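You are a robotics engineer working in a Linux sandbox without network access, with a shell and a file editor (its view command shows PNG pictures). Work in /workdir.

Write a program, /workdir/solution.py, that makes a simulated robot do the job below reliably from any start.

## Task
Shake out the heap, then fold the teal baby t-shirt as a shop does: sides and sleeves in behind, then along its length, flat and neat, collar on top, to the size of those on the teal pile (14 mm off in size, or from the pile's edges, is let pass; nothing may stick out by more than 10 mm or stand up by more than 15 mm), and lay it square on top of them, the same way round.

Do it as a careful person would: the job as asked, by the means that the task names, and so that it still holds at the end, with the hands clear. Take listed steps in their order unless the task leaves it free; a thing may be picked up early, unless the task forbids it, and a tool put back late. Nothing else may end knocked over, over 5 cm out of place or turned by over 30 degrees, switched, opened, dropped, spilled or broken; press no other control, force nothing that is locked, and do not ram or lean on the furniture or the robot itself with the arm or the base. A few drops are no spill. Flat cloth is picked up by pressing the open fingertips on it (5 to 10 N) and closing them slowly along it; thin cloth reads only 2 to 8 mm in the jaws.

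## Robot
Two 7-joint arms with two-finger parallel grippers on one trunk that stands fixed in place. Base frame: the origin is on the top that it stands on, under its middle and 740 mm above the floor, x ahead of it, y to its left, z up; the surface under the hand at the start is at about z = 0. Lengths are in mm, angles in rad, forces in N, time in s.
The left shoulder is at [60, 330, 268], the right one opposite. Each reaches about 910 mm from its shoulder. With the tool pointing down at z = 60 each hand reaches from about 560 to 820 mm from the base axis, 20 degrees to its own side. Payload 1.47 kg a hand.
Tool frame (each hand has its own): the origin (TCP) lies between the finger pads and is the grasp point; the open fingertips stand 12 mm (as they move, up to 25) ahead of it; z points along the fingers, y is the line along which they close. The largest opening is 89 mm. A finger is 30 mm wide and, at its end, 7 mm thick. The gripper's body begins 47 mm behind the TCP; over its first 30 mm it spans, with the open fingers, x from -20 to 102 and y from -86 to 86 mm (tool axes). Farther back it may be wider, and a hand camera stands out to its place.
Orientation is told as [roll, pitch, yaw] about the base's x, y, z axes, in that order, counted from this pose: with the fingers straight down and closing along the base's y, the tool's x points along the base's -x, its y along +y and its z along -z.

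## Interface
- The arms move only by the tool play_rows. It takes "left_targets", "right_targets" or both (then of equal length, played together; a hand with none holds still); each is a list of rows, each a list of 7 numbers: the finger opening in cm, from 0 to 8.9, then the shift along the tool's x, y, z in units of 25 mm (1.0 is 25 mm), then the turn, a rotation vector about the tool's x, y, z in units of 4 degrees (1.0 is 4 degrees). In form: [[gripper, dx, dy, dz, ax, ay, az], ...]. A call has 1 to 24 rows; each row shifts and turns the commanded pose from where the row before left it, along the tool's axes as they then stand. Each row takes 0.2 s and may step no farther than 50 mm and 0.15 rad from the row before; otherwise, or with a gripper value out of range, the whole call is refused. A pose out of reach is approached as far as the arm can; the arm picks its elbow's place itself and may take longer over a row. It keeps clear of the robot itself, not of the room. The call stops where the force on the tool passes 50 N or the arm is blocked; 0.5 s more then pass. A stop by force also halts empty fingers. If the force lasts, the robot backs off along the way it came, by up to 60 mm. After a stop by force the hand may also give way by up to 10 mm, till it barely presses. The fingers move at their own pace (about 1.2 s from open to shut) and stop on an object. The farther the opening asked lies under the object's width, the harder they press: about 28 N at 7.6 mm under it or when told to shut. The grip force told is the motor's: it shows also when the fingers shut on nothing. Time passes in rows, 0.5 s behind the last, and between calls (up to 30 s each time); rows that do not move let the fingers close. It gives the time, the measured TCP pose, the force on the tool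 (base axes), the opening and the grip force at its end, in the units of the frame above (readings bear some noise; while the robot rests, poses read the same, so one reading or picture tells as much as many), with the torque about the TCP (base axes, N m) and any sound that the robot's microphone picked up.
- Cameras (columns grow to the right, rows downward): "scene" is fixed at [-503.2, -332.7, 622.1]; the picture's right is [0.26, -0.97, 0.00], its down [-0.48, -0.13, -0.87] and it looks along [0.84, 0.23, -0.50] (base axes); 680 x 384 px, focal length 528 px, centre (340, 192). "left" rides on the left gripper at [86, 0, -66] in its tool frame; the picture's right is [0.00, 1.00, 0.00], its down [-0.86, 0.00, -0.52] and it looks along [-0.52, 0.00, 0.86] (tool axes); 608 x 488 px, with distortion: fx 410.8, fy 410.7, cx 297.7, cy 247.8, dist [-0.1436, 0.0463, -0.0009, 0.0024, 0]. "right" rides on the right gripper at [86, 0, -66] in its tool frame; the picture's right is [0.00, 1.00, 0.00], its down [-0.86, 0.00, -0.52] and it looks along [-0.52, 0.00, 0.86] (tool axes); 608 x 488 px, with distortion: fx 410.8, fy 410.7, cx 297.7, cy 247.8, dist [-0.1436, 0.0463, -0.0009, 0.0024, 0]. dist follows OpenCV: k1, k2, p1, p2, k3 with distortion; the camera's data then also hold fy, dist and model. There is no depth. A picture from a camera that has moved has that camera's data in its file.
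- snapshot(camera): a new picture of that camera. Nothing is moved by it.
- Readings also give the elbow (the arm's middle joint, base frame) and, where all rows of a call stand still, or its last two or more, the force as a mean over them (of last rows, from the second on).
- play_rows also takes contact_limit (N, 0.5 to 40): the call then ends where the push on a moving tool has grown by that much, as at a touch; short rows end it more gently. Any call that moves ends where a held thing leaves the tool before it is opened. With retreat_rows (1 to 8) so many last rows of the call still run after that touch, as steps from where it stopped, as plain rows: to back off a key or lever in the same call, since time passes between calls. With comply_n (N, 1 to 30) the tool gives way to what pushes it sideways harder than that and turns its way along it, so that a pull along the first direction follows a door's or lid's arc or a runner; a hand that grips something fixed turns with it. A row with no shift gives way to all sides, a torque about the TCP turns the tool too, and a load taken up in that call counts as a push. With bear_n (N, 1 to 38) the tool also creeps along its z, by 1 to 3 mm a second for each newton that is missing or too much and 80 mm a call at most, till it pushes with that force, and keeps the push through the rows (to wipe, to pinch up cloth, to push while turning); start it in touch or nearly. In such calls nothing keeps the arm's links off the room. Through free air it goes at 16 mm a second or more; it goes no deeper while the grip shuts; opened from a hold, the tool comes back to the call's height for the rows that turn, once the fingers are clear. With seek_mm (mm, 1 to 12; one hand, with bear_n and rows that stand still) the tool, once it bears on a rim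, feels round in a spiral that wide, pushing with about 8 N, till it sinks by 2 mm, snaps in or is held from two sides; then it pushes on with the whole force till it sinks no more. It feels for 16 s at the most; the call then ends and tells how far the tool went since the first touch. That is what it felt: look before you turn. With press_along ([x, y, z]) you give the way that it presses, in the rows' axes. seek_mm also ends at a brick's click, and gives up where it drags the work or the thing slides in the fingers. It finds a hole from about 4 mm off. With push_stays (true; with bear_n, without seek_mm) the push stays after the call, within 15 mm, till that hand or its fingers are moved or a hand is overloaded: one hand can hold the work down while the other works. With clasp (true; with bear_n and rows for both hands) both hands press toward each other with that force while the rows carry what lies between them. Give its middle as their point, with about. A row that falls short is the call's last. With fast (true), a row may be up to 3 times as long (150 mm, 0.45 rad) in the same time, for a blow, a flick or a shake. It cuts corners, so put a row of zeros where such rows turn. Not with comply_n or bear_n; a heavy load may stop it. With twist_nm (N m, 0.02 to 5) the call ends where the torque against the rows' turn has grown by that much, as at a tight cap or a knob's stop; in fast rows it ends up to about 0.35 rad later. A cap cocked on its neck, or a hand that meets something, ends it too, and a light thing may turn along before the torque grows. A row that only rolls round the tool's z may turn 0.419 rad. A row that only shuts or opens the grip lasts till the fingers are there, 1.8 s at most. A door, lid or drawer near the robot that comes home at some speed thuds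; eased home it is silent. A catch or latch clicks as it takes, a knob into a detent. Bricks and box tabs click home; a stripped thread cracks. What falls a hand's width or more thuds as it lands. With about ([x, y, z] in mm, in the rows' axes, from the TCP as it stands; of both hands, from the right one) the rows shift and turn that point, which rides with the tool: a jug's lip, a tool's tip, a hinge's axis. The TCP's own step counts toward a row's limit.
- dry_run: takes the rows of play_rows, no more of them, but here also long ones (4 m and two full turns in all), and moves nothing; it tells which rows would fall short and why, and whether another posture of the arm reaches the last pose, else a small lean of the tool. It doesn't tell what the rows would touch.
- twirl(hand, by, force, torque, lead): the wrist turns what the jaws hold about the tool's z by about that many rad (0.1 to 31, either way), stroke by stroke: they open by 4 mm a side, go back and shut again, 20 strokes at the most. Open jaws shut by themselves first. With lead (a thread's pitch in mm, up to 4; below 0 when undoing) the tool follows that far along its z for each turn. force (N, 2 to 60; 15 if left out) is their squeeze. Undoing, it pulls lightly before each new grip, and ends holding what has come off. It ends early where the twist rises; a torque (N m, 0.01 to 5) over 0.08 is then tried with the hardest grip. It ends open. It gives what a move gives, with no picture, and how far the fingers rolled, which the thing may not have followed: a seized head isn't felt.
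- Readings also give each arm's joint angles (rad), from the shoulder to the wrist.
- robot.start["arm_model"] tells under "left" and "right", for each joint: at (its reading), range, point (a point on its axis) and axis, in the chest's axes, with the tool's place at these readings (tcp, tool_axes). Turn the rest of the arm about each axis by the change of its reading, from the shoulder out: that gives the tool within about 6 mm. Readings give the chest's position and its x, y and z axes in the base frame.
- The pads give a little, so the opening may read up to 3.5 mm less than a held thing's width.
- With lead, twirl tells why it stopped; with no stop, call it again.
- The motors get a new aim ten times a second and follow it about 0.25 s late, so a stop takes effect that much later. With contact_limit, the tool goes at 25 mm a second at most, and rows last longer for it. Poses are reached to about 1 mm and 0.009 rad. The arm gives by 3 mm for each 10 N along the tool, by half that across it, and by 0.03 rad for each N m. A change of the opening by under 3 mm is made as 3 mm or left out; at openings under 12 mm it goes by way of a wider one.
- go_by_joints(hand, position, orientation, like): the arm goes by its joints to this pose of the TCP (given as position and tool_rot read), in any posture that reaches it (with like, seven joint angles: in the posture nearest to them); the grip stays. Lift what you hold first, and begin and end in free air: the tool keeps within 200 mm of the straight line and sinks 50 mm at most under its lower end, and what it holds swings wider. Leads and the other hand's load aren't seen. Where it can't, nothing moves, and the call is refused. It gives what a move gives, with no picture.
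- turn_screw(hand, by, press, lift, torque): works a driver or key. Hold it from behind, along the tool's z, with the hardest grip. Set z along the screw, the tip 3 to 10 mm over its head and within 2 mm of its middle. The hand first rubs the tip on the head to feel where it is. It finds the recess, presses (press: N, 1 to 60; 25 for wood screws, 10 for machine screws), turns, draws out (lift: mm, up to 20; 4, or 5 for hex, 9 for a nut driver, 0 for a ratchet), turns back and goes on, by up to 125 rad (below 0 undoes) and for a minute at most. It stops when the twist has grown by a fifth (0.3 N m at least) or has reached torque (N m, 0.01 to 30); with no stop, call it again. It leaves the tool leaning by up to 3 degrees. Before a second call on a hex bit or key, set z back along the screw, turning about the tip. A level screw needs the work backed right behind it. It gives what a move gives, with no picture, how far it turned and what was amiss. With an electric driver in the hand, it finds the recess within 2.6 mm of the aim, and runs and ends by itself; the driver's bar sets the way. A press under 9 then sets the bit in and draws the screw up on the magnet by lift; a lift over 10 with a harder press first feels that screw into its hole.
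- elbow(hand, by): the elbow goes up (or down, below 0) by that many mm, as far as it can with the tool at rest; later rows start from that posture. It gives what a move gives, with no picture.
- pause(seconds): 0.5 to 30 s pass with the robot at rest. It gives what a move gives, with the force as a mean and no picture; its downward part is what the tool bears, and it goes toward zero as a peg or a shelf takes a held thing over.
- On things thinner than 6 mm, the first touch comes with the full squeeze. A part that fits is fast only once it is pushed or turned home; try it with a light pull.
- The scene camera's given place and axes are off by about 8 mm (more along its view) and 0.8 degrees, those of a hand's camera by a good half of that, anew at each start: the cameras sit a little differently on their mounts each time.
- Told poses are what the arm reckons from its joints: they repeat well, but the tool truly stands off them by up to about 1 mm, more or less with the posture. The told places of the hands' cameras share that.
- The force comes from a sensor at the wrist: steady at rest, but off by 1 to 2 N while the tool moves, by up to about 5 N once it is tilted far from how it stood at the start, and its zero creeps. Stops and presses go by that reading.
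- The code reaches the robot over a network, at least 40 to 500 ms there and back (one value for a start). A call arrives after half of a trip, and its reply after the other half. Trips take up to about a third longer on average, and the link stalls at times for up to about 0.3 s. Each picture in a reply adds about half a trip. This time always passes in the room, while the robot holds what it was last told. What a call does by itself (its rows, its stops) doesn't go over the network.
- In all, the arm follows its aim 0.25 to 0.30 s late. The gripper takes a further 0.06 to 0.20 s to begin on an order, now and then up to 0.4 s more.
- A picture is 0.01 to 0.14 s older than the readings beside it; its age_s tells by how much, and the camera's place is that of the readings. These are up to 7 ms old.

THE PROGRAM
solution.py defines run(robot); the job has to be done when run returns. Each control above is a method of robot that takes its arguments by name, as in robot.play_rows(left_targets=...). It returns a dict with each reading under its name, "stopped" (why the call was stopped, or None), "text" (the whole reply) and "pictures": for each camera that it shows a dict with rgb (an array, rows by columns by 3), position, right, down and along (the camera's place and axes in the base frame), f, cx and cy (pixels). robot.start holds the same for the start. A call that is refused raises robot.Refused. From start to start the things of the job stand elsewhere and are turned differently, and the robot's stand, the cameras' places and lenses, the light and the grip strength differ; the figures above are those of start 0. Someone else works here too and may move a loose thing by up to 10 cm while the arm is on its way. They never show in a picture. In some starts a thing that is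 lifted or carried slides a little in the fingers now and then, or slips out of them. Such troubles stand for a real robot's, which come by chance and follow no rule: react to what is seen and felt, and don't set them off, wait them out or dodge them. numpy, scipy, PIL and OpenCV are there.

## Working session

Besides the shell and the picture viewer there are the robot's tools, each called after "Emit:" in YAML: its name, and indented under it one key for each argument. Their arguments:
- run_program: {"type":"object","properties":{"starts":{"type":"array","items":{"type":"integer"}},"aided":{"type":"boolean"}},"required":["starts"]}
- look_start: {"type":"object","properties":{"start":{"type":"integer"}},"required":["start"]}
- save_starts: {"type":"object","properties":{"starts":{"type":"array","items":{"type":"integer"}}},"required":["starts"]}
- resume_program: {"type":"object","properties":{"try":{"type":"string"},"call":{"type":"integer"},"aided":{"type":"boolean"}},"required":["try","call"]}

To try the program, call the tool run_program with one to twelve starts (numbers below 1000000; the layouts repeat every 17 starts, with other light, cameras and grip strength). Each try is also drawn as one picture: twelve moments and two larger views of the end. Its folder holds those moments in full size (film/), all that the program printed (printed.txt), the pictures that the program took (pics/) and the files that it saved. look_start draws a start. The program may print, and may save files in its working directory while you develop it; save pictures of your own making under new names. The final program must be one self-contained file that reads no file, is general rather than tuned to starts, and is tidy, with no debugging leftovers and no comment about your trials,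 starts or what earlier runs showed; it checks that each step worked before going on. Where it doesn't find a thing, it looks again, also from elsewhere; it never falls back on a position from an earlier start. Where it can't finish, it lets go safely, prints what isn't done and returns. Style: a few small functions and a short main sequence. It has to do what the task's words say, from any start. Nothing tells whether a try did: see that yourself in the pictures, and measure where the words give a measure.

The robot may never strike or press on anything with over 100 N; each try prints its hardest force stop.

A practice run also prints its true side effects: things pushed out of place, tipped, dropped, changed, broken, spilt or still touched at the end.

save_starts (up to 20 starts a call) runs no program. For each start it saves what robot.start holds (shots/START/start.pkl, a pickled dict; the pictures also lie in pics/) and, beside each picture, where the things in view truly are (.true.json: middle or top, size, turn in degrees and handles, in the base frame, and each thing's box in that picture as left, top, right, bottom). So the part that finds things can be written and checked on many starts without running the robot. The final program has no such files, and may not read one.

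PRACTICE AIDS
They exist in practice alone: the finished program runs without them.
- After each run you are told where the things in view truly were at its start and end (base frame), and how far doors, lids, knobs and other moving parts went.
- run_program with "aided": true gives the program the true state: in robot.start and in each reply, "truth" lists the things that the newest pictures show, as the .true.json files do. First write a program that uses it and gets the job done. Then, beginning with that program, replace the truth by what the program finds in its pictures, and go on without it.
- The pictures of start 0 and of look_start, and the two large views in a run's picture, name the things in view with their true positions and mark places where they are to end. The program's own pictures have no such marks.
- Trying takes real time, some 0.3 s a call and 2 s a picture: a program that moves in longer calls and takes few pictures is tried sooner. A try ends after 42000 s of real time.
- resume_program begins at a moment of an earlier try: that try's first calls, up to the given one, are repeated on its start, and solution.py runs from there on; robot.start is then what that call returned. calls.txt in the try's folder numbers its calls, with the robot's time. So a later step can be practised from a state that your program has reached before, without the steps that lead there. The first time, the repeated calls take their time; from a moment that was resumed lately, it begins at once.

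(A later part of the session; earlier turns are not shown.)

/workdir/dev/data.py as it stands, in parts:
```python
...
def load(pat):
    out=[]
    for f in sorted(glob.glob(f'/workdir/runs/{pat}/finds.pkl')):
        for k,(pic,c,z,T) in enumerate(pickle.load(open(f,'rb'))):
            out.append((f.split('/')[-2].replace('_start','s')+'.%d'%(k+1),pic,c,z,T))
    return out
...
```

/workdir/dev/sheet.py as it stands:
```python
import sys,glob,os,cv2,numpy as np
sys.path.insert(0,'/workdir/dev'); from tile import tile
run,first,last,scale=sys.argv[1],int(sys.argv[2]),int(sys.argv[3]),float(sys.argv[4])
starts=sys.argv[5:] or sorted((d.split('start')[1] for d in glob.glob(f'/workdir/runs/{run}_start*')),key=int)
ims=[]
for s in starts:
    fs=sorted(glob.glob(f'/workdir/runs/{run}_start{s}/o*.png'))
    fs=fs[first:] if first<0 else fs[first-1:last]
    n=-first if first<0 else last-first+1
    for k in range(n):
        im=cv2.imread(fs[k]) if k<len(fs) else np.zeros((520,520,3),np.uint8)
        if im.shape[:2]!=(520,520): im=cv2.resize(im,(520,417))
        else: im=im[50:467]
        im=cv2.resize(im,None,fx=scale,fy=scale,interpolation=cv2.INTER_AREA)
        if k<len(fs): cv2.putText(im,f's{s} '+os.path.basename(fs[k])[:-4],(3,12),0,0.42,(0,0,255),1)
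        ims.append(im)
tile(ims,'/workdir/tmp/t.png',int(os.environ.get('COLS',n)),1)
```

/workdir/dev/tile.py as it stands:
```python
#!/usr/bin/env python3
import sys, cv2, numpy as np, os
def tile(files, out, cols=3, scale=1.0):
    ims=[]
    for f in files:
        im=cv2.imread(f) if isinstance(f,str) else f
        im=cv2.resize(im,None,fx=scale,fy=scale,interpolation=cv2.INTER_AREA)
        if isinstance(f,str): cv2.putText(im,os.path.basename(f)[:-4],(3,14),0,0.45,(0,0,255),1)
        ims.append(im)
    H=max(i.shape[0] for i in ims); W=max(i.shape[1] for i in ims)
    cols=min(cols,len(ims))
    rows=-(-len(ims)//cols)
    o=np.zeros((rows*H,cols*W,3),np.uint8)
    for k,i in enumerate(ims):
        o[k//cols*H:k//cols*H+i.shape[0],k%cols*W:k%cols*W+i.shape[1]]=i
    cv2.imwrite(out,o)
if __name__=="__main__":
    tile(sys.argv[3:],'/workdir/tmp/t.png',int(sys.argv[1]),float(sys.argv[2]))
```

Emit:
run_program:
  starts: [0,1,3,4,5,6,7,8,9,10,11,12]
  aided: true

```text
start 0: the program ran to its end; ended at 339 s after 122 calls; force stops 0; side effects: none; picture: runs/029_start0/film.png
truly, at the start (base frame, mm): teal baby t-shirt middle [133.0, -106.0, 32.0], its own corners (two of the hem, then the upper outer ends) [[86.0, -141.0, 2.0], [119.0, -129.0, 2.0], [216.0, -157.0, 5.0], [98.0, -33.0, 6.0]], the middle of its top edge [217.0, -61.0, 8.0], 23% lying open; box leaflet middle [537.0, 180.0, 133.0], turned -90.0 degrees; purple washcloth middle [469.0, -359.0, 28.0], its own corners [[479.0, -351.0, 11.0], [563.0, -323.0, 19.0], [568.0, -302.0, 27.0], [359.0, -298.0, 27.0]], 25% lying open; small wicker basket middle [463.0, -350.0, 35.0], turned -90.0 degrees; folded baby t-shirt middle [245.0, -573.0, 30.0], turned -99.0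 degrees; filler leaflet middle [537.0, -670.0, 133.0], turned -90.0 degrees; folded baby t-shirt middle [253.0, -578.0, 10.0], turned -101.0 degrees
truly, at the end (base frame, mm): teal baby t-shirt middle [283.0, 4.0, 5.0], its own corners (two of the hem, then the upper outer ends) [[402.0, 120.0, 12.0], [392.0, -118.0, 18.0], [204.0, -144.0, 1.0], [208.0, 134.0, 1.0]], the middle of its top edge [129.0, 11.0, 2.0], 81% lying open; folded baby t-shirt middle [245.0, -573.0, 30.0], turned -99.0 degrees; folded baby t-shirt middle [253.0, -578.0, 10.0], turned -101.0 degrees; purple washcloth middle [469.0, -359.0, 28.0], its own corners [[479.0, -351.0, 11.0], [563.0, -323.0, 19.0], [568.0, -302.0, 27.0], [359.0, -298.0, 27.0]], 25% lying open; small wicker basket middle [463.0, -350.0, 35.0], turned -90.0 degrees; filler leaflet middle [537.0, -670.0, 133.0], turned -90.0 degrees
t 338.3 real 1436

start 1: the program ran to its end; ended at 250 s after 99 calls; force stops 0; side effects: none; picture: runs/029_start1/film.png
truly, at the start (base frame, mm): teal baby t-shirt middle [133.0, -106.0, 32.0], its own corners (two of the hem, then the upper outer ends) [[86.0, -141.0, 2.0], [119.0, -129.0, 2.0], [216.0, -157.0, 5.0], [98.0, -33.0, 6.0]], the middle of its top edge [217.0, -61.0, 8.0], 23% lying open; purple washcloth middle [469.0, -359.0, 28.0], its own corners [[479.0, -351.0, 11.0], [563.0, -323.0, 19.0], [568.0, -302.0, 27.0], [359.0, -298.0, 27.0]], 25% lying open; small wicker basket middle [463.0, -350.0, 35.0], turned -90.0 degrees; box leaflet middle [537.0, 180.0, 133.0], turned -90.0 degrees; filler leaflet middle [537.0, -670.0, 133.0], turned -90.0 degrees; folded baby t-shirt middle [184.0, -528.0, 30.0], turned -63.0 degrees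; folded baby t-shirt middle [189.0, -517.0, 10.0], turned -66.0 degrees
truly, at the end (base frame, mm): teal baby t-shirt middle [287.0, -12.0, 5.0], its own corners (two of the hem, then the upper outer ends) [[408.0, 112.0, 31.0], [396.0, -110.0, 15.0], [228.0, -211.0, 3.0], [194.0, 169.0, 4.0]], the middle of its top edge [133.0, -26.0, 2.0], 83% lying open; folded baby t-shirt middle [184.0, -528.0, 30.0], turned -63.0 degrees; folded baby t-shirt middle [189.0, -517.0, 10.0], turned -66.0 degrees; purple washcloth middle [469.0, -359.0, 28.0], its own corners [[479.0, -351.0, 11.0], [563.0, -323.0, 19.0], [568.0, -302.0, 27.0], [359.0, -298.0, 27.0]], 25% lying open; small wicker basket middle [463.0, -350.0, 35.0], turned -90.0 degrees; filler leaflet middle [537.0, -670.0, 133.0], turned -90.0 degrees
t 249.4 real 1004

start 3: the program ran to its end; ended at 157 s after 64 calls; force stops 0; side effects: none; picture: runs/029_start3/film.png
truly, at the start (base frame, mm): teal baby t-shirt middle [133.0, -106.0, 32.0], its own corners (two of the hem, then the upper outer ends) [[86.0, -142.0, 2.0], [119.0, -129.0, 2.0], [216.0, -157.0, 5.0], [98.0, -33.0, 6.0]], the middle of its top edge [217.0, -61.0, 8.0], 23% lying open; purple washcloth middle [469.0, -359.0, 28.0], its own corners [[479.0, -351.0, 11.0], [563.0, -323.0, 19.0], [568.0, -302.0, 27.0], [359.0, -298.0, 27.0]], 25% lying open; small wicker basket middle [463.0, -350.0, 35.0], turned -90.0 degrees; filler leaflet middle [537.0, -670.0, 133.0], turned -90.0 degrees; box leaflet middle [537.0, 180.0, 133.0], turned -90.0 degrees; folded baby t-shirt middle [178.0, -530.0, 30.0], turned -107.0 degrees; folded baby t-shirt middle [186.0, -537.0, 10.0], turned -109.0 degrees
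truly, at the end (base frame, mm): teal baby t-shirt middle [286.0, -10.0, 6.0], its own corners (two of the hem, then the upper outer ends) [[391.0, 112.0, 12.0], [394.0, -117.0, 19.0], [191.0, -147.0, 15.0], [188.0, 106.0, 25.0]], the middle of its top edge [135.0, -12.0, 2.0], 76% lying open; folded baby t-shirt middle [178.0, -530.0, 30.0], turned -107.0 degrees; folded baby t-shirt middle [186.0, -537.0, 10.0], turned -109.0 degrees; small wicker basket middle [463.0, -350.0, 35.0], turned -90.0 degrees; purple washcloth middle [469.0, -359.0, 28.0], its own corners [[479.0, -351.0, 11.0], [563.0, -323.0, 19.0], [568.0, -302.0, 27.0], [359.0, -298.0, 27.0]], 25% lying open; filler leaflet middle [537.0, -670.0, 133.0], turned -90.0 degrees
SETBACK the left hand fell short by 69 mm
t 157.1 real 616

start 4: the program ran to its end; ended at 301 s after 128 calls; force stops 0; side effects: none; picture: runs/029_start4/film.png
truly, at the start (base frame, mm): teal baby t-shirt middle [133.0, -106.0, 32.0], its own corners (two of the hem, then the upper outer ends) [[86.0, -141.0, 2.0], [119.0, -129.0, 2.0], [216.0, -157.0, 5.0], [98.0, -33.0, 6.0]], the middle of its top edge [217.0, -61.0, 8.0], 23% lying open; box leaflet middle [537.0, 180.0, 133.0], turned -90.0 degrees; filler leaflet middle [537.0, -670.0, 133.0], turned -90.0 degrees; folded baby t-shirt middle [218.0, -594.0, 30.0], turned -111.0 degrees; folded baby t-shirt middle [226.0, -598.0, 10.0], turned -113.0 degrees; purple washcloth middle [469.0, -359.0, 28.0], its own corners [[479.0, -351.0, 11.0], [563.0, -323.0, 19.0], [568.0, -302.0, 27.0], [359.0, -298.0, 27.0]], 25% lying open; small wicker basket middle [463.0, -350.0, 35.0], turned -90.0 degrees
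truly, at the end (base frame, mm): teal baby t-shirt middle [214.0, -6.0, 8.0], its own corners (two of the hem, then the upper outer ends) [[88.0, 128.0, 23.0], [87.0, -125.0, 29.0], [274.0, -137.0, 8.0], [320.0, 171.0, 6.0]], the middle of its top edge [361.0, -39.0, 2.0], 71% lying open; folded baby t-shirt middle [218.0, -594.0, 30.0], turned -111.0 degrees; folded baby t-shirt middle [226.0, -598.0, 10.0], turned -113.0 degrees; purple washcloth middle [469.0, -359.0, 28.0], its own corners [[479.0, -351.0, 11.0], [563.0, -323.0, 19.0], [568.0, -302.0, 27.0], [359.0, -298.0, 27.0]], 25% lying open; small wicker basket middle [463.0, -350.0, 35.0], turned -90.0 degrees; filler leaflet middle [537.0, -670.0, 133.0], turned -90.0 degrees
t 301.4 real 1288

start 5: the program ran to its end; ended at 283 s after 114 calls; force stops 0; side effects: none; picture: runs/029_start5/film.png
truly, at the start (base frame, mm): teal baby t-shirt middle [133.0, -106.0, 32.0], its own corners (two of the hem, then the upper outer ends) [[86.0, -141.0, 2.0], [119.0, -129.0, 2.0], [216.0, -157.0, 5.0], [98.0, -33.0, 6.0]], the middle of its top edge [217.0, -61.0, 8.0], 23% lying open; filler leaflet middle [537.0, -670.0, 133.0], turned -90.0 degrees; folded baby t-shirt middle [179.0, -545.0, 30.0], turned -118.0 degrees; purple washcloth middle [469.0, -359.0, 28.0], its own corners [[479.0, -351.0, 11.0], [563.0, -323.0, 19.0], [568.0, -302.0, 27.0], [359.0, -298.0, 27.0]], 25% lying open; small wicker basket middle [463.0, -350.0, 35.0], turned -90.0 degrees; folded baby t-shirt middle [187.0, -547.0, 10.0], turned -120.0 degrees; box leaflet middle [537.0, 180.0, 133.0], turned -90.0 degrees
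truly, at the end (base frame, mm): teal baby t-shirt middle [261.0, -3.0, 4.0], its own corners (two of the hem, then the upper outer ends) [[88.0, 128.0, 5.0], [88.0, -119.0, 10.0], [348.0, -203.0, 6.0], [356.0, 133.0, 1.0]], the middle of its top edge [417.0, 0.0, 2.0], 95% lying open; folded baby t-shirt middle [179.0, -545.0, 30.0], turned -118.0 degrees; folded baby t-shirt middle [187.0, -547.0, 10.0], turned -120.0 degrees; purple washcloth middle [469.0, -359.0, 28.0], its own corners [[479.0, -351.0, 11.0], [563.0, -323.0, 19.0], [568.0, -302.0, 27.0], [359.0, -298.0, 27.0]], 25% lying open; small wicker basket middle [463.0, -350.0, 35.0], turned -90.0 degrees; filler leaflet middle [537.0, -670.0, 133.0], turned -90.0 degrees
t 283.1 real 1161

start 6: the program ran to its end; ended at 339 s after 113 calls; force stops 0; side effects: none; picture: runs/029_start6/film.png
truly, at the start (base frame, mm): teal baby t-shirt middle [133.0, -106.0, 32.0], its own corners (two of the hem, then the upper outer ends) [[86.0, -142.0, 2.0], [119.0, -129.0, 2.0], [216.0, -157.0, 5.0], [98.0, -33.0, 6.0]], the middle of its top edge [217.0, -61.0, 8.0], 23% lying open; folded baby t-shirt middle [202.0, -480.0, 30.0], turned -96.0 degrees; purple washcloth middle [469.0, -359.0, 28.0], its own corners [[479.0, -351.0, 11.0], [563.0, -323.0, 19.0], [568.0, -302.0, 27.0], [359.0, -298.0, 27.0]], 25% lying open; small wicker basket middle [463.0, -350.0, 35.0], turned -90.0 degrees; folded baby t-shirt middle [210.0, -483.0, 10.0], turned -99.0 degrees; box leaflet middle [537.0, 180.0, 133.0], turned -90.0 degrees; filler leaflet middle [537.0, -670.0, 133.0], turned -90.0 degrees
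truly, at the end (base frame, mm): teal baby t-shirt middle [246.0, -2.0, 5.0], its own corners (two of the hem, then the upper outer ends) [[424.0, -119.0, 12.0], [413.0, 120.0, 11.0], [167.0, 135.0, 1.0], [187.0, -112.0, 1.0]], the middle of its top edge [92.0, -12.0, 2.0], 93% lying open; folded baby t-shirt middle [202.0, -480.0, 30.0], turned -96.0 degrees; folded baby t-shirt middle [210.0, -483.0, 10.0], turned -99.0 degrees; purple washcloth middle [469.0, -359.0, 28.0], its own corners [[479.0, -351.0, 11.0], [563.0, -323.0, 19.0], [568.0, -302.0, 27.0], [359.0, -298.0, 27.0]], 25% lying open; small wicker basket middle [463.0, -350.0, 35.0], turned -90.0 degrees; filler leaflet middle [537.0, -670.0, 133.0], turned -90.0 degrees
t 338.6 real 1601

start 7: the program ran to its end; ended at 160 s after 64 calls; force stops 0; side effects: none; picture: runs/029_start7/film.png
truly, at the start (base frame, mm): teal baby t-shirt middle [133.0, -106.0, 32.0], its own corners (two of the hem, then the upper outer ends) [[86.0, -141.0, 2.0], [119.0, -129.0, 2.0], [216.0, -157.0, 5.0], [98.0, -33.0, 6.0]], the middle of its top edge [217.0, -61.0, 8.0], 23% lying open; filler leaflet middle [537.0, -670.0, 133.0], turned -90.0 degrees; purple washcloth middle [469.0, -359.0, 28.0], its own corners [[479.0, -351.0, 11.0], [563.0, -323.0, 19.0], [568.0, -302.0, 27.0], [359.0, -298.0, 27.0]], 25% lying open; small wicker basket middle [463.0, -350.0, 35.0], turned -90.0 degrees; box leaflet middle [537.0, 180.0, 133.0], turned -90.0 degrees; folded baby t-shirt middle [167.0, -495.0, 30.0], turned -109.0 degrees; folded baby t-shirt middle [175.0, -500.0, 10.0], turned -112.0 degrees
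truly, at the end (base frame, mm): teal baby t-shirt middle [276.0, 2.0, 6.0], its own corners (two of the hem, then the upper outer ends) [[401.0, 100.0, 30.0], [402.0, -112.0, 16.0], [196.0, -195.0, 7.0], [222.0, 173.0, 1.0]], the middle of its top edge [120.0, 5.0, 3.0], 85% lying open; folded baby t-shirt middle [167.0, -495.0, 30.0], turned -109.0 degrees; folded baby t-shirt middle [175.0, -500.0, 10.0], turned -112.0 degrees; purple washcloth middle [469.0, -359.0, 28.0], its own corners [[479.0, -351.0, 11.0], [563.0, -323.0, 19.0], [568.0, -302.0, 27.0], [359.0, -298.0, 27.0]], 25% lying open; small wicker basket middle [463.0, -350.0, 35.0], turned -90.0 degrees; filler leaflet middle [537.0, -670.0, 133.0], turned -90.0 degrees
t 159.5 real 689

start 8: the program ran to its end; ended at 240 s after 101 calls; force stops 0; side effects: none; picture: runs/029_start8/film.png
truly, at the start (base frame, mm): teal baby t-shirt middle [133.0, -106.0, 32.0], its own corners (two of the hem, then the upper outer ends) [[86.0, -142.0, 2.0], [119.0, -129.0, 2.0], [216.0, -157.0, 5.0], [98.0, -33.0, 6.0]], the middle of its top edge [217.0, -61.0, 8.0], 23% lying open; box leaflet middle [537.0, 180.0, 133.0], turned -90.0 degrees; purple washcloth middle [469.0, -359.0, 28.0], its own corners [[479.0, -351.0, 11.0], [563.0, -323.0, 19.0], [568.0, -302.0, 27.0], [359.0, -298.0, 27.0]], 25% lying open; small wicker basket middle [463.0, -350.0, 35.0], turned -90.0 degrees; folded baby t-shirt middle [191.0, -510.0, 30.0], turned -64.0 degrees; filler leaflet middle [537.0, -670.0, 133.0], turned -90.0 degrees; folded baby t-shirt middle [196.0, -498.0, 10.0], turned -67.0 degrees
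truly, at the end (base frame, mm): teal baby t-shirt middle [303.0, 4.0, 6.0], its own corners (two of the hem, then the upper outer ends) [[435.0, 95.0, 30.0], [412.0, -109.0, 21.0], [205.0, -183.0, 7.0], [296.0, 158.0, 11.0]], the middle of its top edge [148.0, 26.0, 2.0], 78% lying open; folded baby t-shirt middle [191.0, -510.0, 30.0], turned -64.0 degrees; folded baby t-shirt middle [196.0, -498.0, 10.0], turned -67.0 degrees; purple washcloth middle [469.0, -359.0, 28.0], its own corners [[479.0, -351.0, 11.0], [563.0, -323.0, 19.0], [568.0, -302.0, 27.0], [359.0, -298.0, 27.0]], 25% lying open; small wicker basket middle [463.0, -350.0, 35.0], turned -90.0 degrees; filler leaflet middle [537.0, -670.0, 133.0], turned -90.0 degrees
t 240.1 real 954

start 9: the program ran to its end; ended at 164 s after 65 calls; force stops 0; side effects: none; picture: runs/029_start9/film.png
truly, at the start (base frame, mm): teal baby t-shirt middle [133.0, -106.0, 32.0], its own corners (two of the hem, then the upper outer ends) [[86.0, -142.0, 2.0], [119.0, -129.0, 2.0], [216.0, -157.0, 5.0], [98.0, -33.0, 6.0]], the middle of its top edge [217.0, -61.0, 8.0], 23% lying open; box leaflet middle [537.0, 180.0, 133.0], turned -90.0 degrees; filler leaflet middle [537.0, -670.0, 133.0], turned -90.0 degrees; folded baby t-shirt middle [222.0, -595.0, 30.0], turned -64.0 degrees; purple washcloth middle [469.0, -359.0, 28.0], its own corners [[479.0, -351.0, 11.0], [563.0, -323.0, 19.0], [568.0, -302.0, 27.0], [359.0, -298.0, 27.0]], 25% lying open; small wicker basket middle [463.0, -350.0, 35.0], turned -90.0 degrees; folded baby t-shirt middle [227.0, -583.0, 10.0], turned -67.0 degrees
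truly, at the end (base frame, mm): teal baby t-shirt middle [258.0, -5.0, 4.0], its own corners (two of the hem, then the upper outer ends) [[430.0, 125.0, 15.0], [428.0, -119.0, 7.0], [168.0, -203.0, 4.0], [169.0, 191.0, 8.0]], the middle of its top edge [101.0, -11.0, 2.0], 99% lying open; folded baby t-shirt middle [222.0, -595.0, 30.0], turned -64.0 degrees; folded baby t-shirt middle [227.0, -583.0, 10.0], turned -67.0 degrees; purple washcloth middle [469.0, -359.0, 28.0], its own corners [[479.0, -351.0, 11.0], [563.0, -323.0, 19.0], [568.0, -302.0, 27.0], [359.0, -298.0, 27.0]], 25% lying open; small wicker basket middle [463.0, -350.0, 35.0], turned -90.0 degrees; filler leaflet middle [537.0, -670.0, 133.0], turned -90.0 degrees
t 163.9 real 738

start 10: the program ran to its end; ended at 283 s after 118 calls; force stops 0; side effects: none; picture: runs/029_start10/film.png
truly, at the start (base frame, mm): teal baby t-shirt middle [133.0, -106.0, 32.0], its own corners (two of the hem, then the upper outer ends) [[86.0, -142.0, 2.0], [119.0, -129.0, 2.0], [216.0, -157.0, 5.0], [98.0, -33.0, 6.0]], the middle of its top edge [217.0, -61.0, 8.0], 23% lying open; filler leaflet middle [537.0, -670.0, 133.0], turned -90.0 degrees; box leaflet middle [537.0, 180.0, 133.0], turned -90.0 degrees; folded baby t-shirt middle [182.0, -533.0, 30.0], turned -94.0 degrees; folded baby t-shirt middle [191.0, -534.0, 10.0], turned -97.0 degrees; purple washcloth middle [469.0, -359.0, 28.0], its own corners [[479.0, -351.0, 11.0], [563.0, -323.0, 19.0], [568.0, -302.0, 27.0], [359.0, -298.0, 27.0]], 25% lying open; small wicker basket middle [463.0, -350.0, 35.0], turned -90.0 degrees
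truly, at the end (base frame, mm): teal baby t-shirt middle [193.0, -3.0, 6.0], its own corners (two of the hem, then the upper outer ends) [[55.0, 115.0, 25.0], [54.0, -118.0, 10.0], [271.0, -195.0, 6.0], [267.0, 132.0, 1.0]], the middle of its top edge [345.0, 1.0, 2.0], 83% lying open; folded baby t-shirt middle [182.0, -533.0, 30.0], turned -94.0 degrees; folded baby t-shirt middle [191.0, -534.0, 10.0], turned -97.0 degrees; purple washcloth middle [469.0, -359.0, 28.0], its own corners [[479.0, -351.0, 11.0], [563.0, -323.0, 19.0], [568.0, -302.0, 27.0], [359.0, -298.0, 27.0]], 25% lying open; small wicker basket middle [463.0, -350.0, 35.0], turned -90.0 degrees; filler leaflet middle [537.0, -670.0, 133.0], turned -90.0 degrees
t 282.1 real 1064

start 11: the program ran to its end; ended at 161 s after 64 calls; force stops 0; side effects: none; picture: runs/029_start11/film.png
truly, at the start (base frame, mm): teal baby t-shirt middle [133.0, -106.0, 32.0], its own corners (two of the hem, then the upper outer ends) [[86.0, -141.0, 2.0], [119.0, -129.0, 2.0], [216.0, -157.0, 5.0], [98.0, -33.0, 6.0]], the middle of its top edge [217.0, -61.0, 8.0], 23% lying open; box leaflet middle [537.0, 180.0, 133.0], turned -90.0 degrees; filler leaflet middle [537.0, -670.0, 133.0], turned -90.0 degrees; purple washcloth middle [469.0, -359.0, 28.0], its own corners [[479.0, -351.0, 11.0], [563.0, -323.0, 19.0], [568.0, -302.0, 27.0], [359.0, -298.0, 27.0]], 25% lying open; small wicker basket middle [463.0, -350.0, 35.0], turned -90.0 degrees; folded baby t-shirt middle [227.0, -591.0, 30.0], turned -102.0 degrees; folded baby t-shirt middle [235.0, -597.0, 10.0], turned -105.0 degrees
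truly, at the end (base frame, mm): teal baby t-shirt middle [288.0, -4.0, 6.0], its own corners (two of the hem, then the upper outer ends) [[395.0, 105.0, 10.0], [396.0, -116.0, 21.0], [189.0, -152.0, 20.0], [193.0, 155.0, 18.0]], the middle of its top edge [141.0, -8.0, 2.0], 78% lying open; folded baby t-shirt middle [227.0, -591.0, 30.0], turned -102.0 degrees; folded baby t-shirt middle [235.0, -597.0, 10.0], turned -105.0 degrees; purple washcloth middle [469.0, -359.0, 28.0], its own corners [[479.0, -351.0, 11.0], [563.0, -323.0, 19.0], [568.0, -302.0, 27.0], [359.0, -298.0, 27.0]], 25% lying open; small wicker basket middle [463.0, -350.0, 35.0], turned -90.0 degrees
t 160.6 real 679

start 12: the program ran to its end; ended at 240 s after 100 calls; force stops 0; side effects: none; picture: runs/029_start12/film.png
truly, at the start (base frame, mm): teal baby t-shirt middle [133.0, -106.0, 32.0], its own corners (two of the hem, then the upper outer ends) [[86.0, -142.0, 2.0], [119.0, -129.0, 2.0], [216.0, -157.0, 5.0], [98.0, -33.0, 6.0]], the middle of its top edge [217.0, -61.0, 8.0], 23% lying open; box leaflet middle [537.0, 180.0, 133.0], turned -90.0 degrees; purple washcloth middle [469.0, -359.0, 28.0], its own corners [[479.0, -351.0, 11.0], [563.0, -323.0, 19.0], [568.0, -302.0, 27.0], [359.0, -298.0, 27.0]], 25% lying open; folded baby t-shirt middle [193.0, -559.0, 30.0], turned -98.0 degrees; filler leaflet middle [537.0, -670.0, 133.0], turned -90.0 degrees; small wicker basket middle [463.0, -350.0, 35.0], turned -90.0 degrees; folded baby t-shirt middle [201.0, -564.0, 10.0], turned -101.0 degrees
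truly, at the end (base frame, mm): teal baby t-shirt middle [304.0, 7.0, 8.0], its own corners (two of the hem, then the upper outer ends) [[437.0, 88.0, 33.0], [401.0, -110.0, 18.0], [239.0, -157.0, 1.0], [252.0, 146.0, 1.0]], the middle of its top edge [150.0, 27.0, 5.0], 72% lying open; folded baby t-shirt middle [193.0, -559.0, 30.0], turned -98.0 degrees; folded baby t-shirt middle [201.0, -564.0, 10.0], turned -101.0 degrees; purple washcloth middle [469.0, -359.0, 28.0], its own corners [[479.0, -351.0, 11.0], [563.0, -323.0, 19.0], [568.0, -302.0, 27.0], [359.0, -298.0, 27.0]], 25% lying open; small wicker basket middle [463.0, -350.0, 35.0], turned -90.0 degrees; filler leaflet middle [537.0, -670.0, 133.0], turned -90.0 degrees
t 239.8 real 979
```

```bash
cd /workdir
for s in 0 1 3 4 5 6 7 8 9 10 11 12; do echo "== s$s"; grep -E "^(WAY|sleeves|T f.b|held)|SETBACK" runs/029_start$s/log.txt | cut -c1-110 | awk '/^sleeves/{printf " sl%s%s%s\n", $2,$3,$4; next} /^T/{gsub(/[][,]/,""); printf " hemx %s tips (%d,%d,%d) (%d,%d,%d) neckx %d", $3, $9-$3,$10,$11,$12-$3,$13,$14,$15-$3; next} {printf "%s ", $0}' | grep -v "^WAY tip\|^ sl" ; done; grep -c swing runs/029_start*/log.txt | tr '\n' ' '; grep -h "mv swing" runs/029_start*/log.txt | awk '{print $(NF-4)}' | sort | uniq -c | sort -k1 -n -r | head -12
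```

```text
== s0
WAY g0-l0 1.0 held [3.7, 3.9]  hemx 88 tips (26,-154,53) (29,153,51) neckx -33 sl[207.208.]
WAY g0-l1 -1.0 held [3.7, 3.7]  hemx 432 tips (5,-160,51) (35,111,53) neckx -3 sl[176.161.]
WAY g2-l3 1.0 held [3.7, 3.2]  hemx 80 tips (95,-139,77) (92,135,82) neckx 64 sl[166.174.]
== s1
WAY g1-l1 1.0 held [2.4, 2.9]  hemx 90 tips (13,-162,37) (-7,149,45) neckx -41 sl[184.205.]
WAY g1-l2 -1.0 held [4.5, 3.2]  hemx 432 tips (20,-165,46) (9,161,51) neckx -5 sl[207.196.]
WAY g2-l0 1.0 held [3.2, 4.0]  hemx 76 tips (31,-139,74) (43,151,75) neckx 75 sl[191.202.]
== s3
WAY g2-l2 1.0 held [2.5, 3.9]  hemx 83 tips (-4,-155,80) (-1,139,82) neckx 15 sl[162.165.]
== s4
WAY g3-l3 1.0 held [3.2, 3.5]  hemx 88 tips (39,-191,69) (-11,138,36) neckx 4 sl[168.184.]
WAY g3-l0 -1.0 held [3.8, 2.9]  hemx 438 tips (-36,-152,81) (-28,147,68) neckx -13 sl[169.168.]
WAY g0-l2 1.0 held [3.8, 4.8]  hemx 72 tips (-4,-119,109) (-6,124,57) neckx 23 sl[160.133.]
WAY g0-l3 -1.0 held [4.5, 4.8]  hemx 431 tips (1,-118,108) (25,164,89) neckx 8 sl[148.179.]
== s5
WAY g0-l1 1.0 held [3.6, 3.2]  hemx 90 tips (0,-155,51) (0,155,50) neckx -26 sl[204.168.]
WAY g0-l2 -1.0 held [3.2, 3.6]  hemx 436 tips (38,-161,60) (-54,139,57) neckx -12 sl[145.175.]
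WAY g1-l0 1.0 held [3.6, 2.5]  hemx 86 tips (58,-129,37) (20,131,45) neckx -33 sl[169.177.]
WAY g1-l1 -1.0 held [3.6, 4.0]  hemx 432 tips (0,-168,51) (-41,115,46) neckx -5 sl[210.169.]
== s6
WAY g1-l2 1.0 held [2.0, 3.6]  hemx 76 tips (31,123,40) (60,-115,50) neckx -11 sl[180.163.]
== s7
WAY g2-l3 1.0 held [3.1, 2.7]  hemx 79 tips (14,-148,64) (68,137,77) neckx 22 sl[173.207.]
== s8
WAY g3-l0 1.0 held [3.2, 3.6]  hemx 88 tips (29,-182,65) (71,124,49) neckx 4 sl[169.210.]
WAY g2-l1 -1.0 held [3.6, 4.4]  hemx 432 tips (5,-158,107) (-6,142,80) neckx -23 sl[188.200.]
WAY g2-l3 1.0 held [4.8, 4.0]  hemx 105 tips (-42,-150,95) (21,151,111) neckx 7 sl[154.197.]
== s9
WAY g0-l2 1.0 held [4.0, 3.6]  hemx 73 tips (-2,-173,54) (-4,150,52) neckx -10 sl[206.203.]
== s10
WAY g1-l3 1.0 held [2.3, 3.4]  hemx 90 tips (72,-129,50) (35,133,37) neckx -33 sl[203.162.]
WAY g1-l0 -1.0 held [3.4, 3.0]  hemx 426 tips (-6,-169,52) (-15,150,32) neckx -5 sl[169.192.]
WAY g2-l2 1.0 held [3.4, 4.9]  hemx 84 tips (74,-157,71) (39,133,66) neckx 67 sl[208.166.]
WAY g2-l3 -1.0 held [4.2, 4.2]  hemx 412 tips (14,-137,105) (-35,140,104) neckx -15 sl[203.167.]
== s11
WAY g2-l0 1.0 held [3.9, 4.4]  hemx 79 tips (11,-148,80) (30,137,71) neckx 67 sl[181.173.]
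== s12
WAY g3-l1 1.0 held [3.2, 4.1]  hemx 89 tips (18,-161,64) (29,147,45) neckx -3 sl[186.206.]
WAY g2-l2 -1.0 held [4.1, 4.1]  hemx 421 tips (25,-138,106) (1,158,83) neckx -12 sl[175.200.]
WAY g2-l0 1.0 held [4.3, 3.2]  hemx 98 tips (49,-139,86) (27,150,110) neckx 39 sl[145.168.]
runs/029_start0/log.txt:37 runs/029_start1/log.txt:30 runs/029_start10/log.txt:34 runs/029_start11/log.txt:21 runs/029_start12/log.txt:29 runs/029_start3/log.txt:22 runs/029_start4/log.txt:37 runs/029_start5/log.txt:34 runs/029_start6/log.txt:35 runs/029_start7/log.txt:21 runs/029_start8/log.txt:31 runs/029_start9/log.txt:21     185 -0.0,
     73 0.0,
     58 0.1,
     18 -0.1,
     12 -0.2,
      3 0.3,
      2 0.4,
      1 0.2,
```

```bash
cd /workdir; COLS=6 python3 dev/sheet.py 029 3 8 0.52 0 1 4 5 6 10
```

```text
(no output)
```

View /workdir/tmp/t.png

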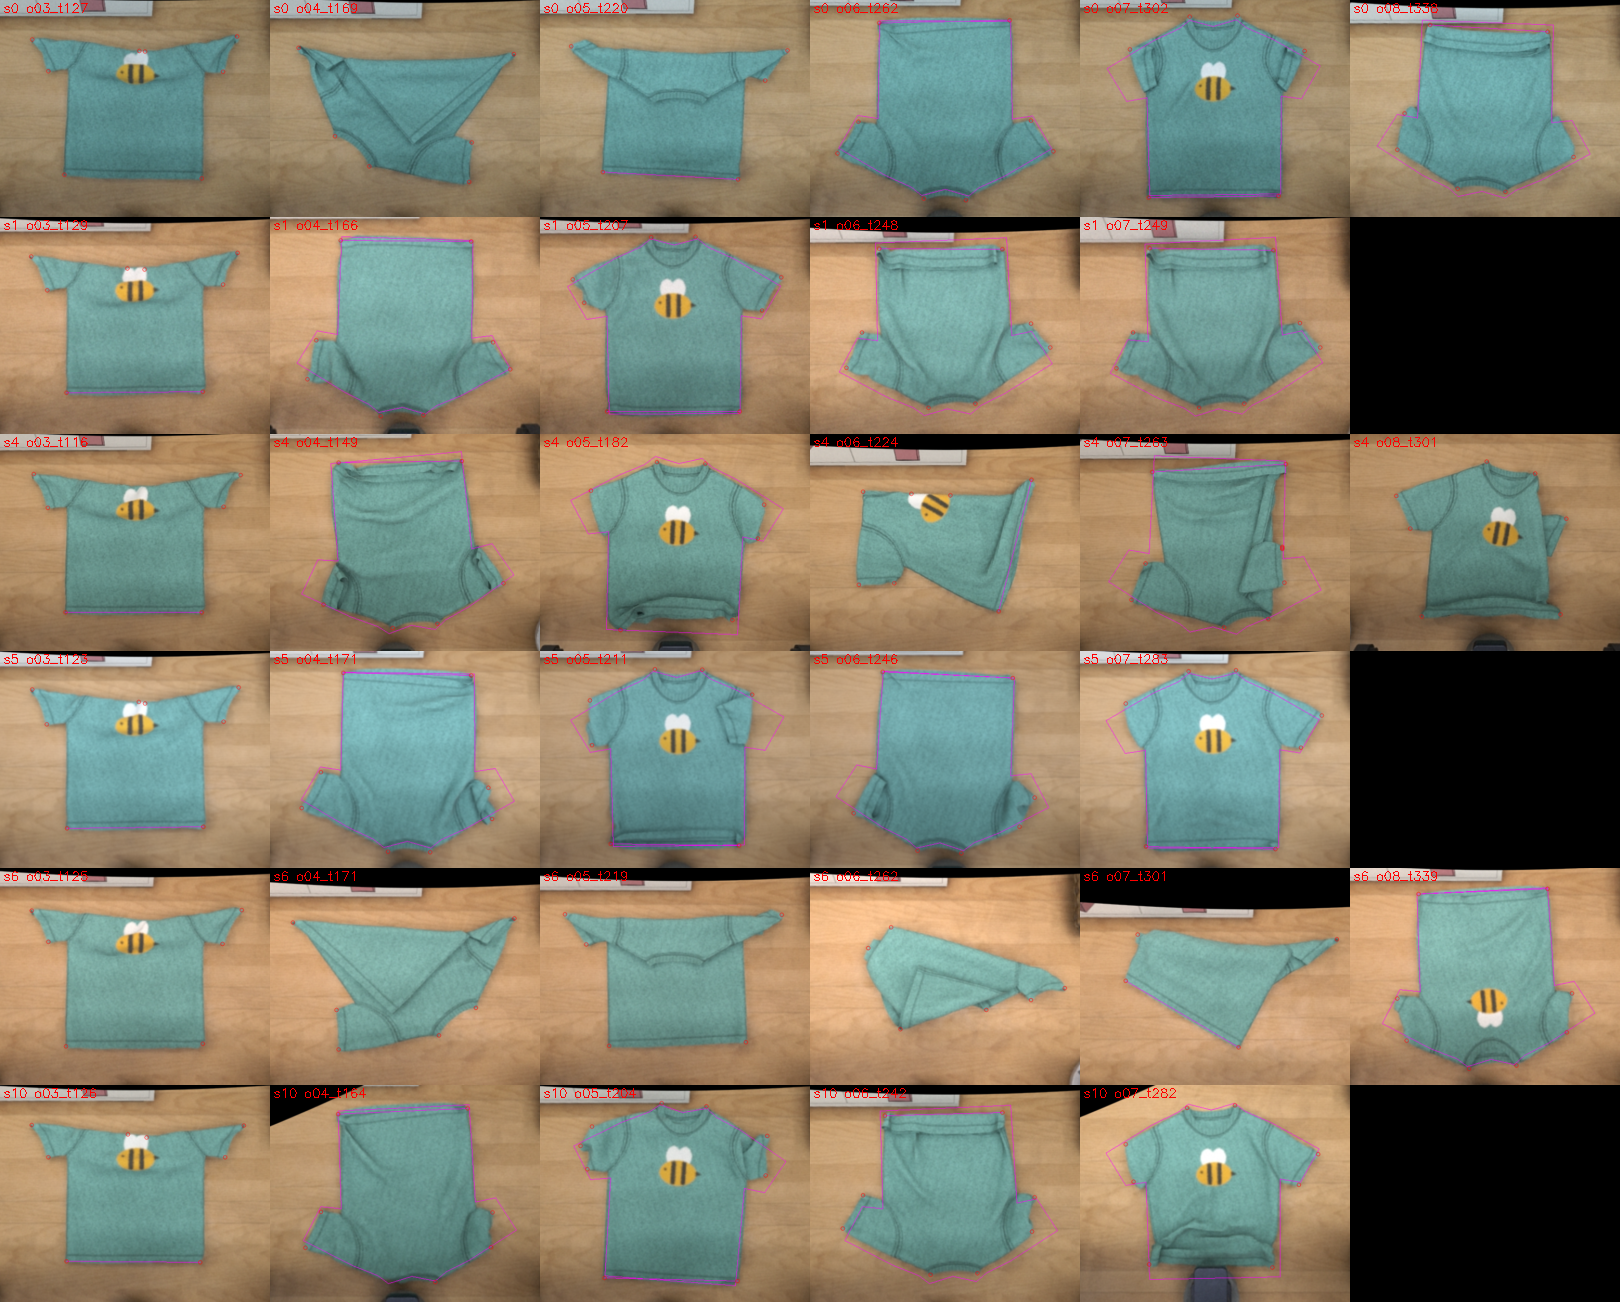

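```bash
cd /workdir; COLS=8 python3 dev/sheet.py 028 -8 0 0.4 0 5 14 16; grep -h "RELIEF\|ON PILE" runs/028_start{0,5,14,16}/log.txt; for s in 0 5 14 16; do grep truth runs/028_start$s/log.txt | tail -9 | sed 's/.* top \([0-9.]*\) .*/\1/' | tr '\n' ' '; echo; done; grep -B1 "^find 5" runs/029_start{0,6}/log.txt | cut -c1-160
```

```text
ON PILE [8. 1.] 6 0.67
ON PILE [-2.  2.] 2 0.76
RELIEF [15. 22. 38. 48.] [ 44. -60.]
RELIEF [14. 21. 32. 39.] [-39. -60.]
RELIEF [14. 22. 30. 34.] [ 48. -66.]
ON PILE [-3. -8.] -3 0.87
ON PILE [-1.  3.] 1 0.88
RELIEF [14. 20. 27. 48.] [-69. -67.]
RELIEF [14. 20. 26. 62.] [-69. -68.]
RELIEF [14. 20. 26. 60.] [-68. -69.]
ON PILE [-4. -5.] -5 0.9
ON PILE [0. 4.] 0 0.82
RELIEF [14. 22. 32. 50.] [-66. -44.]
RELIEF [15. 22. 32. 36.] [-13.  58.]
RELIEF [15. 21. 27. 32.] [ 48. -56.]
ON PILE [ 4. -2.] 0 0.82
RELIEF [14. 20. 32. 36.] [-73.   4.]
RELIEF [14. 21. 33. 38.] [ 43. -68.]
RELIEF [14. 20. 30. 34.] [-19.  54.]
88.0 89.0 89.0 89.0 78.0 78.0 75.0 75.0 75.0 
76.0 74.0 74.0 74.0 70.0 70.0 69.0 69.0 69.0 
75.0 74.0 74.0 74.0 74.0 74.0 73.0 73.0 73.0 
78.0 78.0 78.0 78.0 79.0 79.0 75.0 75.0 75.0 
runs/029_start0/log.txt-   truth [[136, 146, 2], [124, -116, 4], [363, -202, 13], [366, 198, 12]] [279, -1, 8] 0.72 top 23.0 corners [[124, -116, 4], [371, -206
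runs/029_start0/log.txt:find 5 [258.   4.] 69426 whole  hem [[137.0, 143.0], [123.0, -117.0]] 1.0 misfit 65.3
--
runs/029_start6/log.txt-   truth [[140, 127, 2], [151, -136, 10], [385, -200, 13], [386, 205, 10]] [304, 1, 8] 0.74 top 22.0 corners [[140, 127, 2], [151, -136,
runs/029_start6/log.txt:find 5 [274.  -1.] 70869 whole  hem None 0.74 misfit 61.3
```

View /workdir/tmp/t.png

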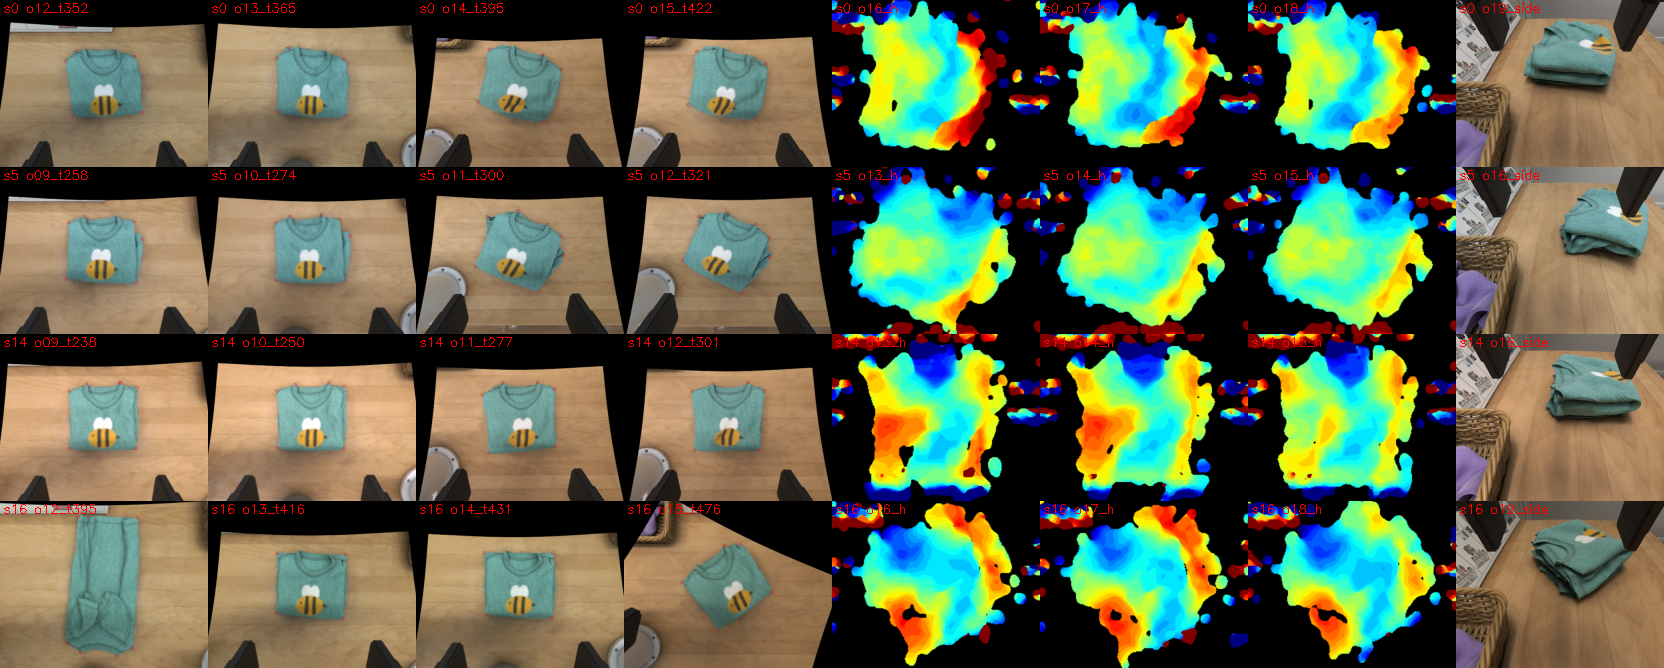

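```bash
cd /workdir; ls shots; python3 - <<'E'
import json,glob
for s in ('2','19','36'):
    seen={}
    for f in sorted(glob.glob(f'/workdir/shots/{s}/pics/*.true.json')+glob.glob(f'/workdir/shots/{s}/*.true.json')):
        j=json.load(open(f))
        for x in j['things']: seen[(x['name'],tuple(x['centre']))]=x
    for k,x in seen.items(): print(s,x['name'],x['centre'],x.get('size'),x.get('yaw'))
E
ls runs/017_start2/pics; python3 dev/tile.py 3 0.9 runs/017_start2/pics/000_scene.png $(ls runs/017_start2/pics/*.png | grep -v 000_ | head -5)
```

```text
0
1
10
11
12
13
14
15
16
2
3
4
5
6
7
8
9
2 teal baby t-shirt [83.0, 144.0, 32.0] None None
2 box leaflet [487.0, 430.0, 133.0] [420.0, 193.0, 265.0] -90.0
2 small wicker basket [413.0, -100.0, 35.0] [190.0, 250.0, 70.0] -90.0
2 purple washcloth [419.0, -109.0, 28.0] None None
000_left.json
000_left.png
000_right.json
000_right.png
000_scene.json
000_scene.png
002_left.json
002_left.png
003_right.json
003_right.png
006_left.json
006_left.png
007_right.json
007_right.png
009_left.json
009_left.png
010_right.json
010_right.png
013_left.json
013_left.png
014_right.json
014_right.png
016_left.json
016_left.png
017_right.json
017_right.png
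```

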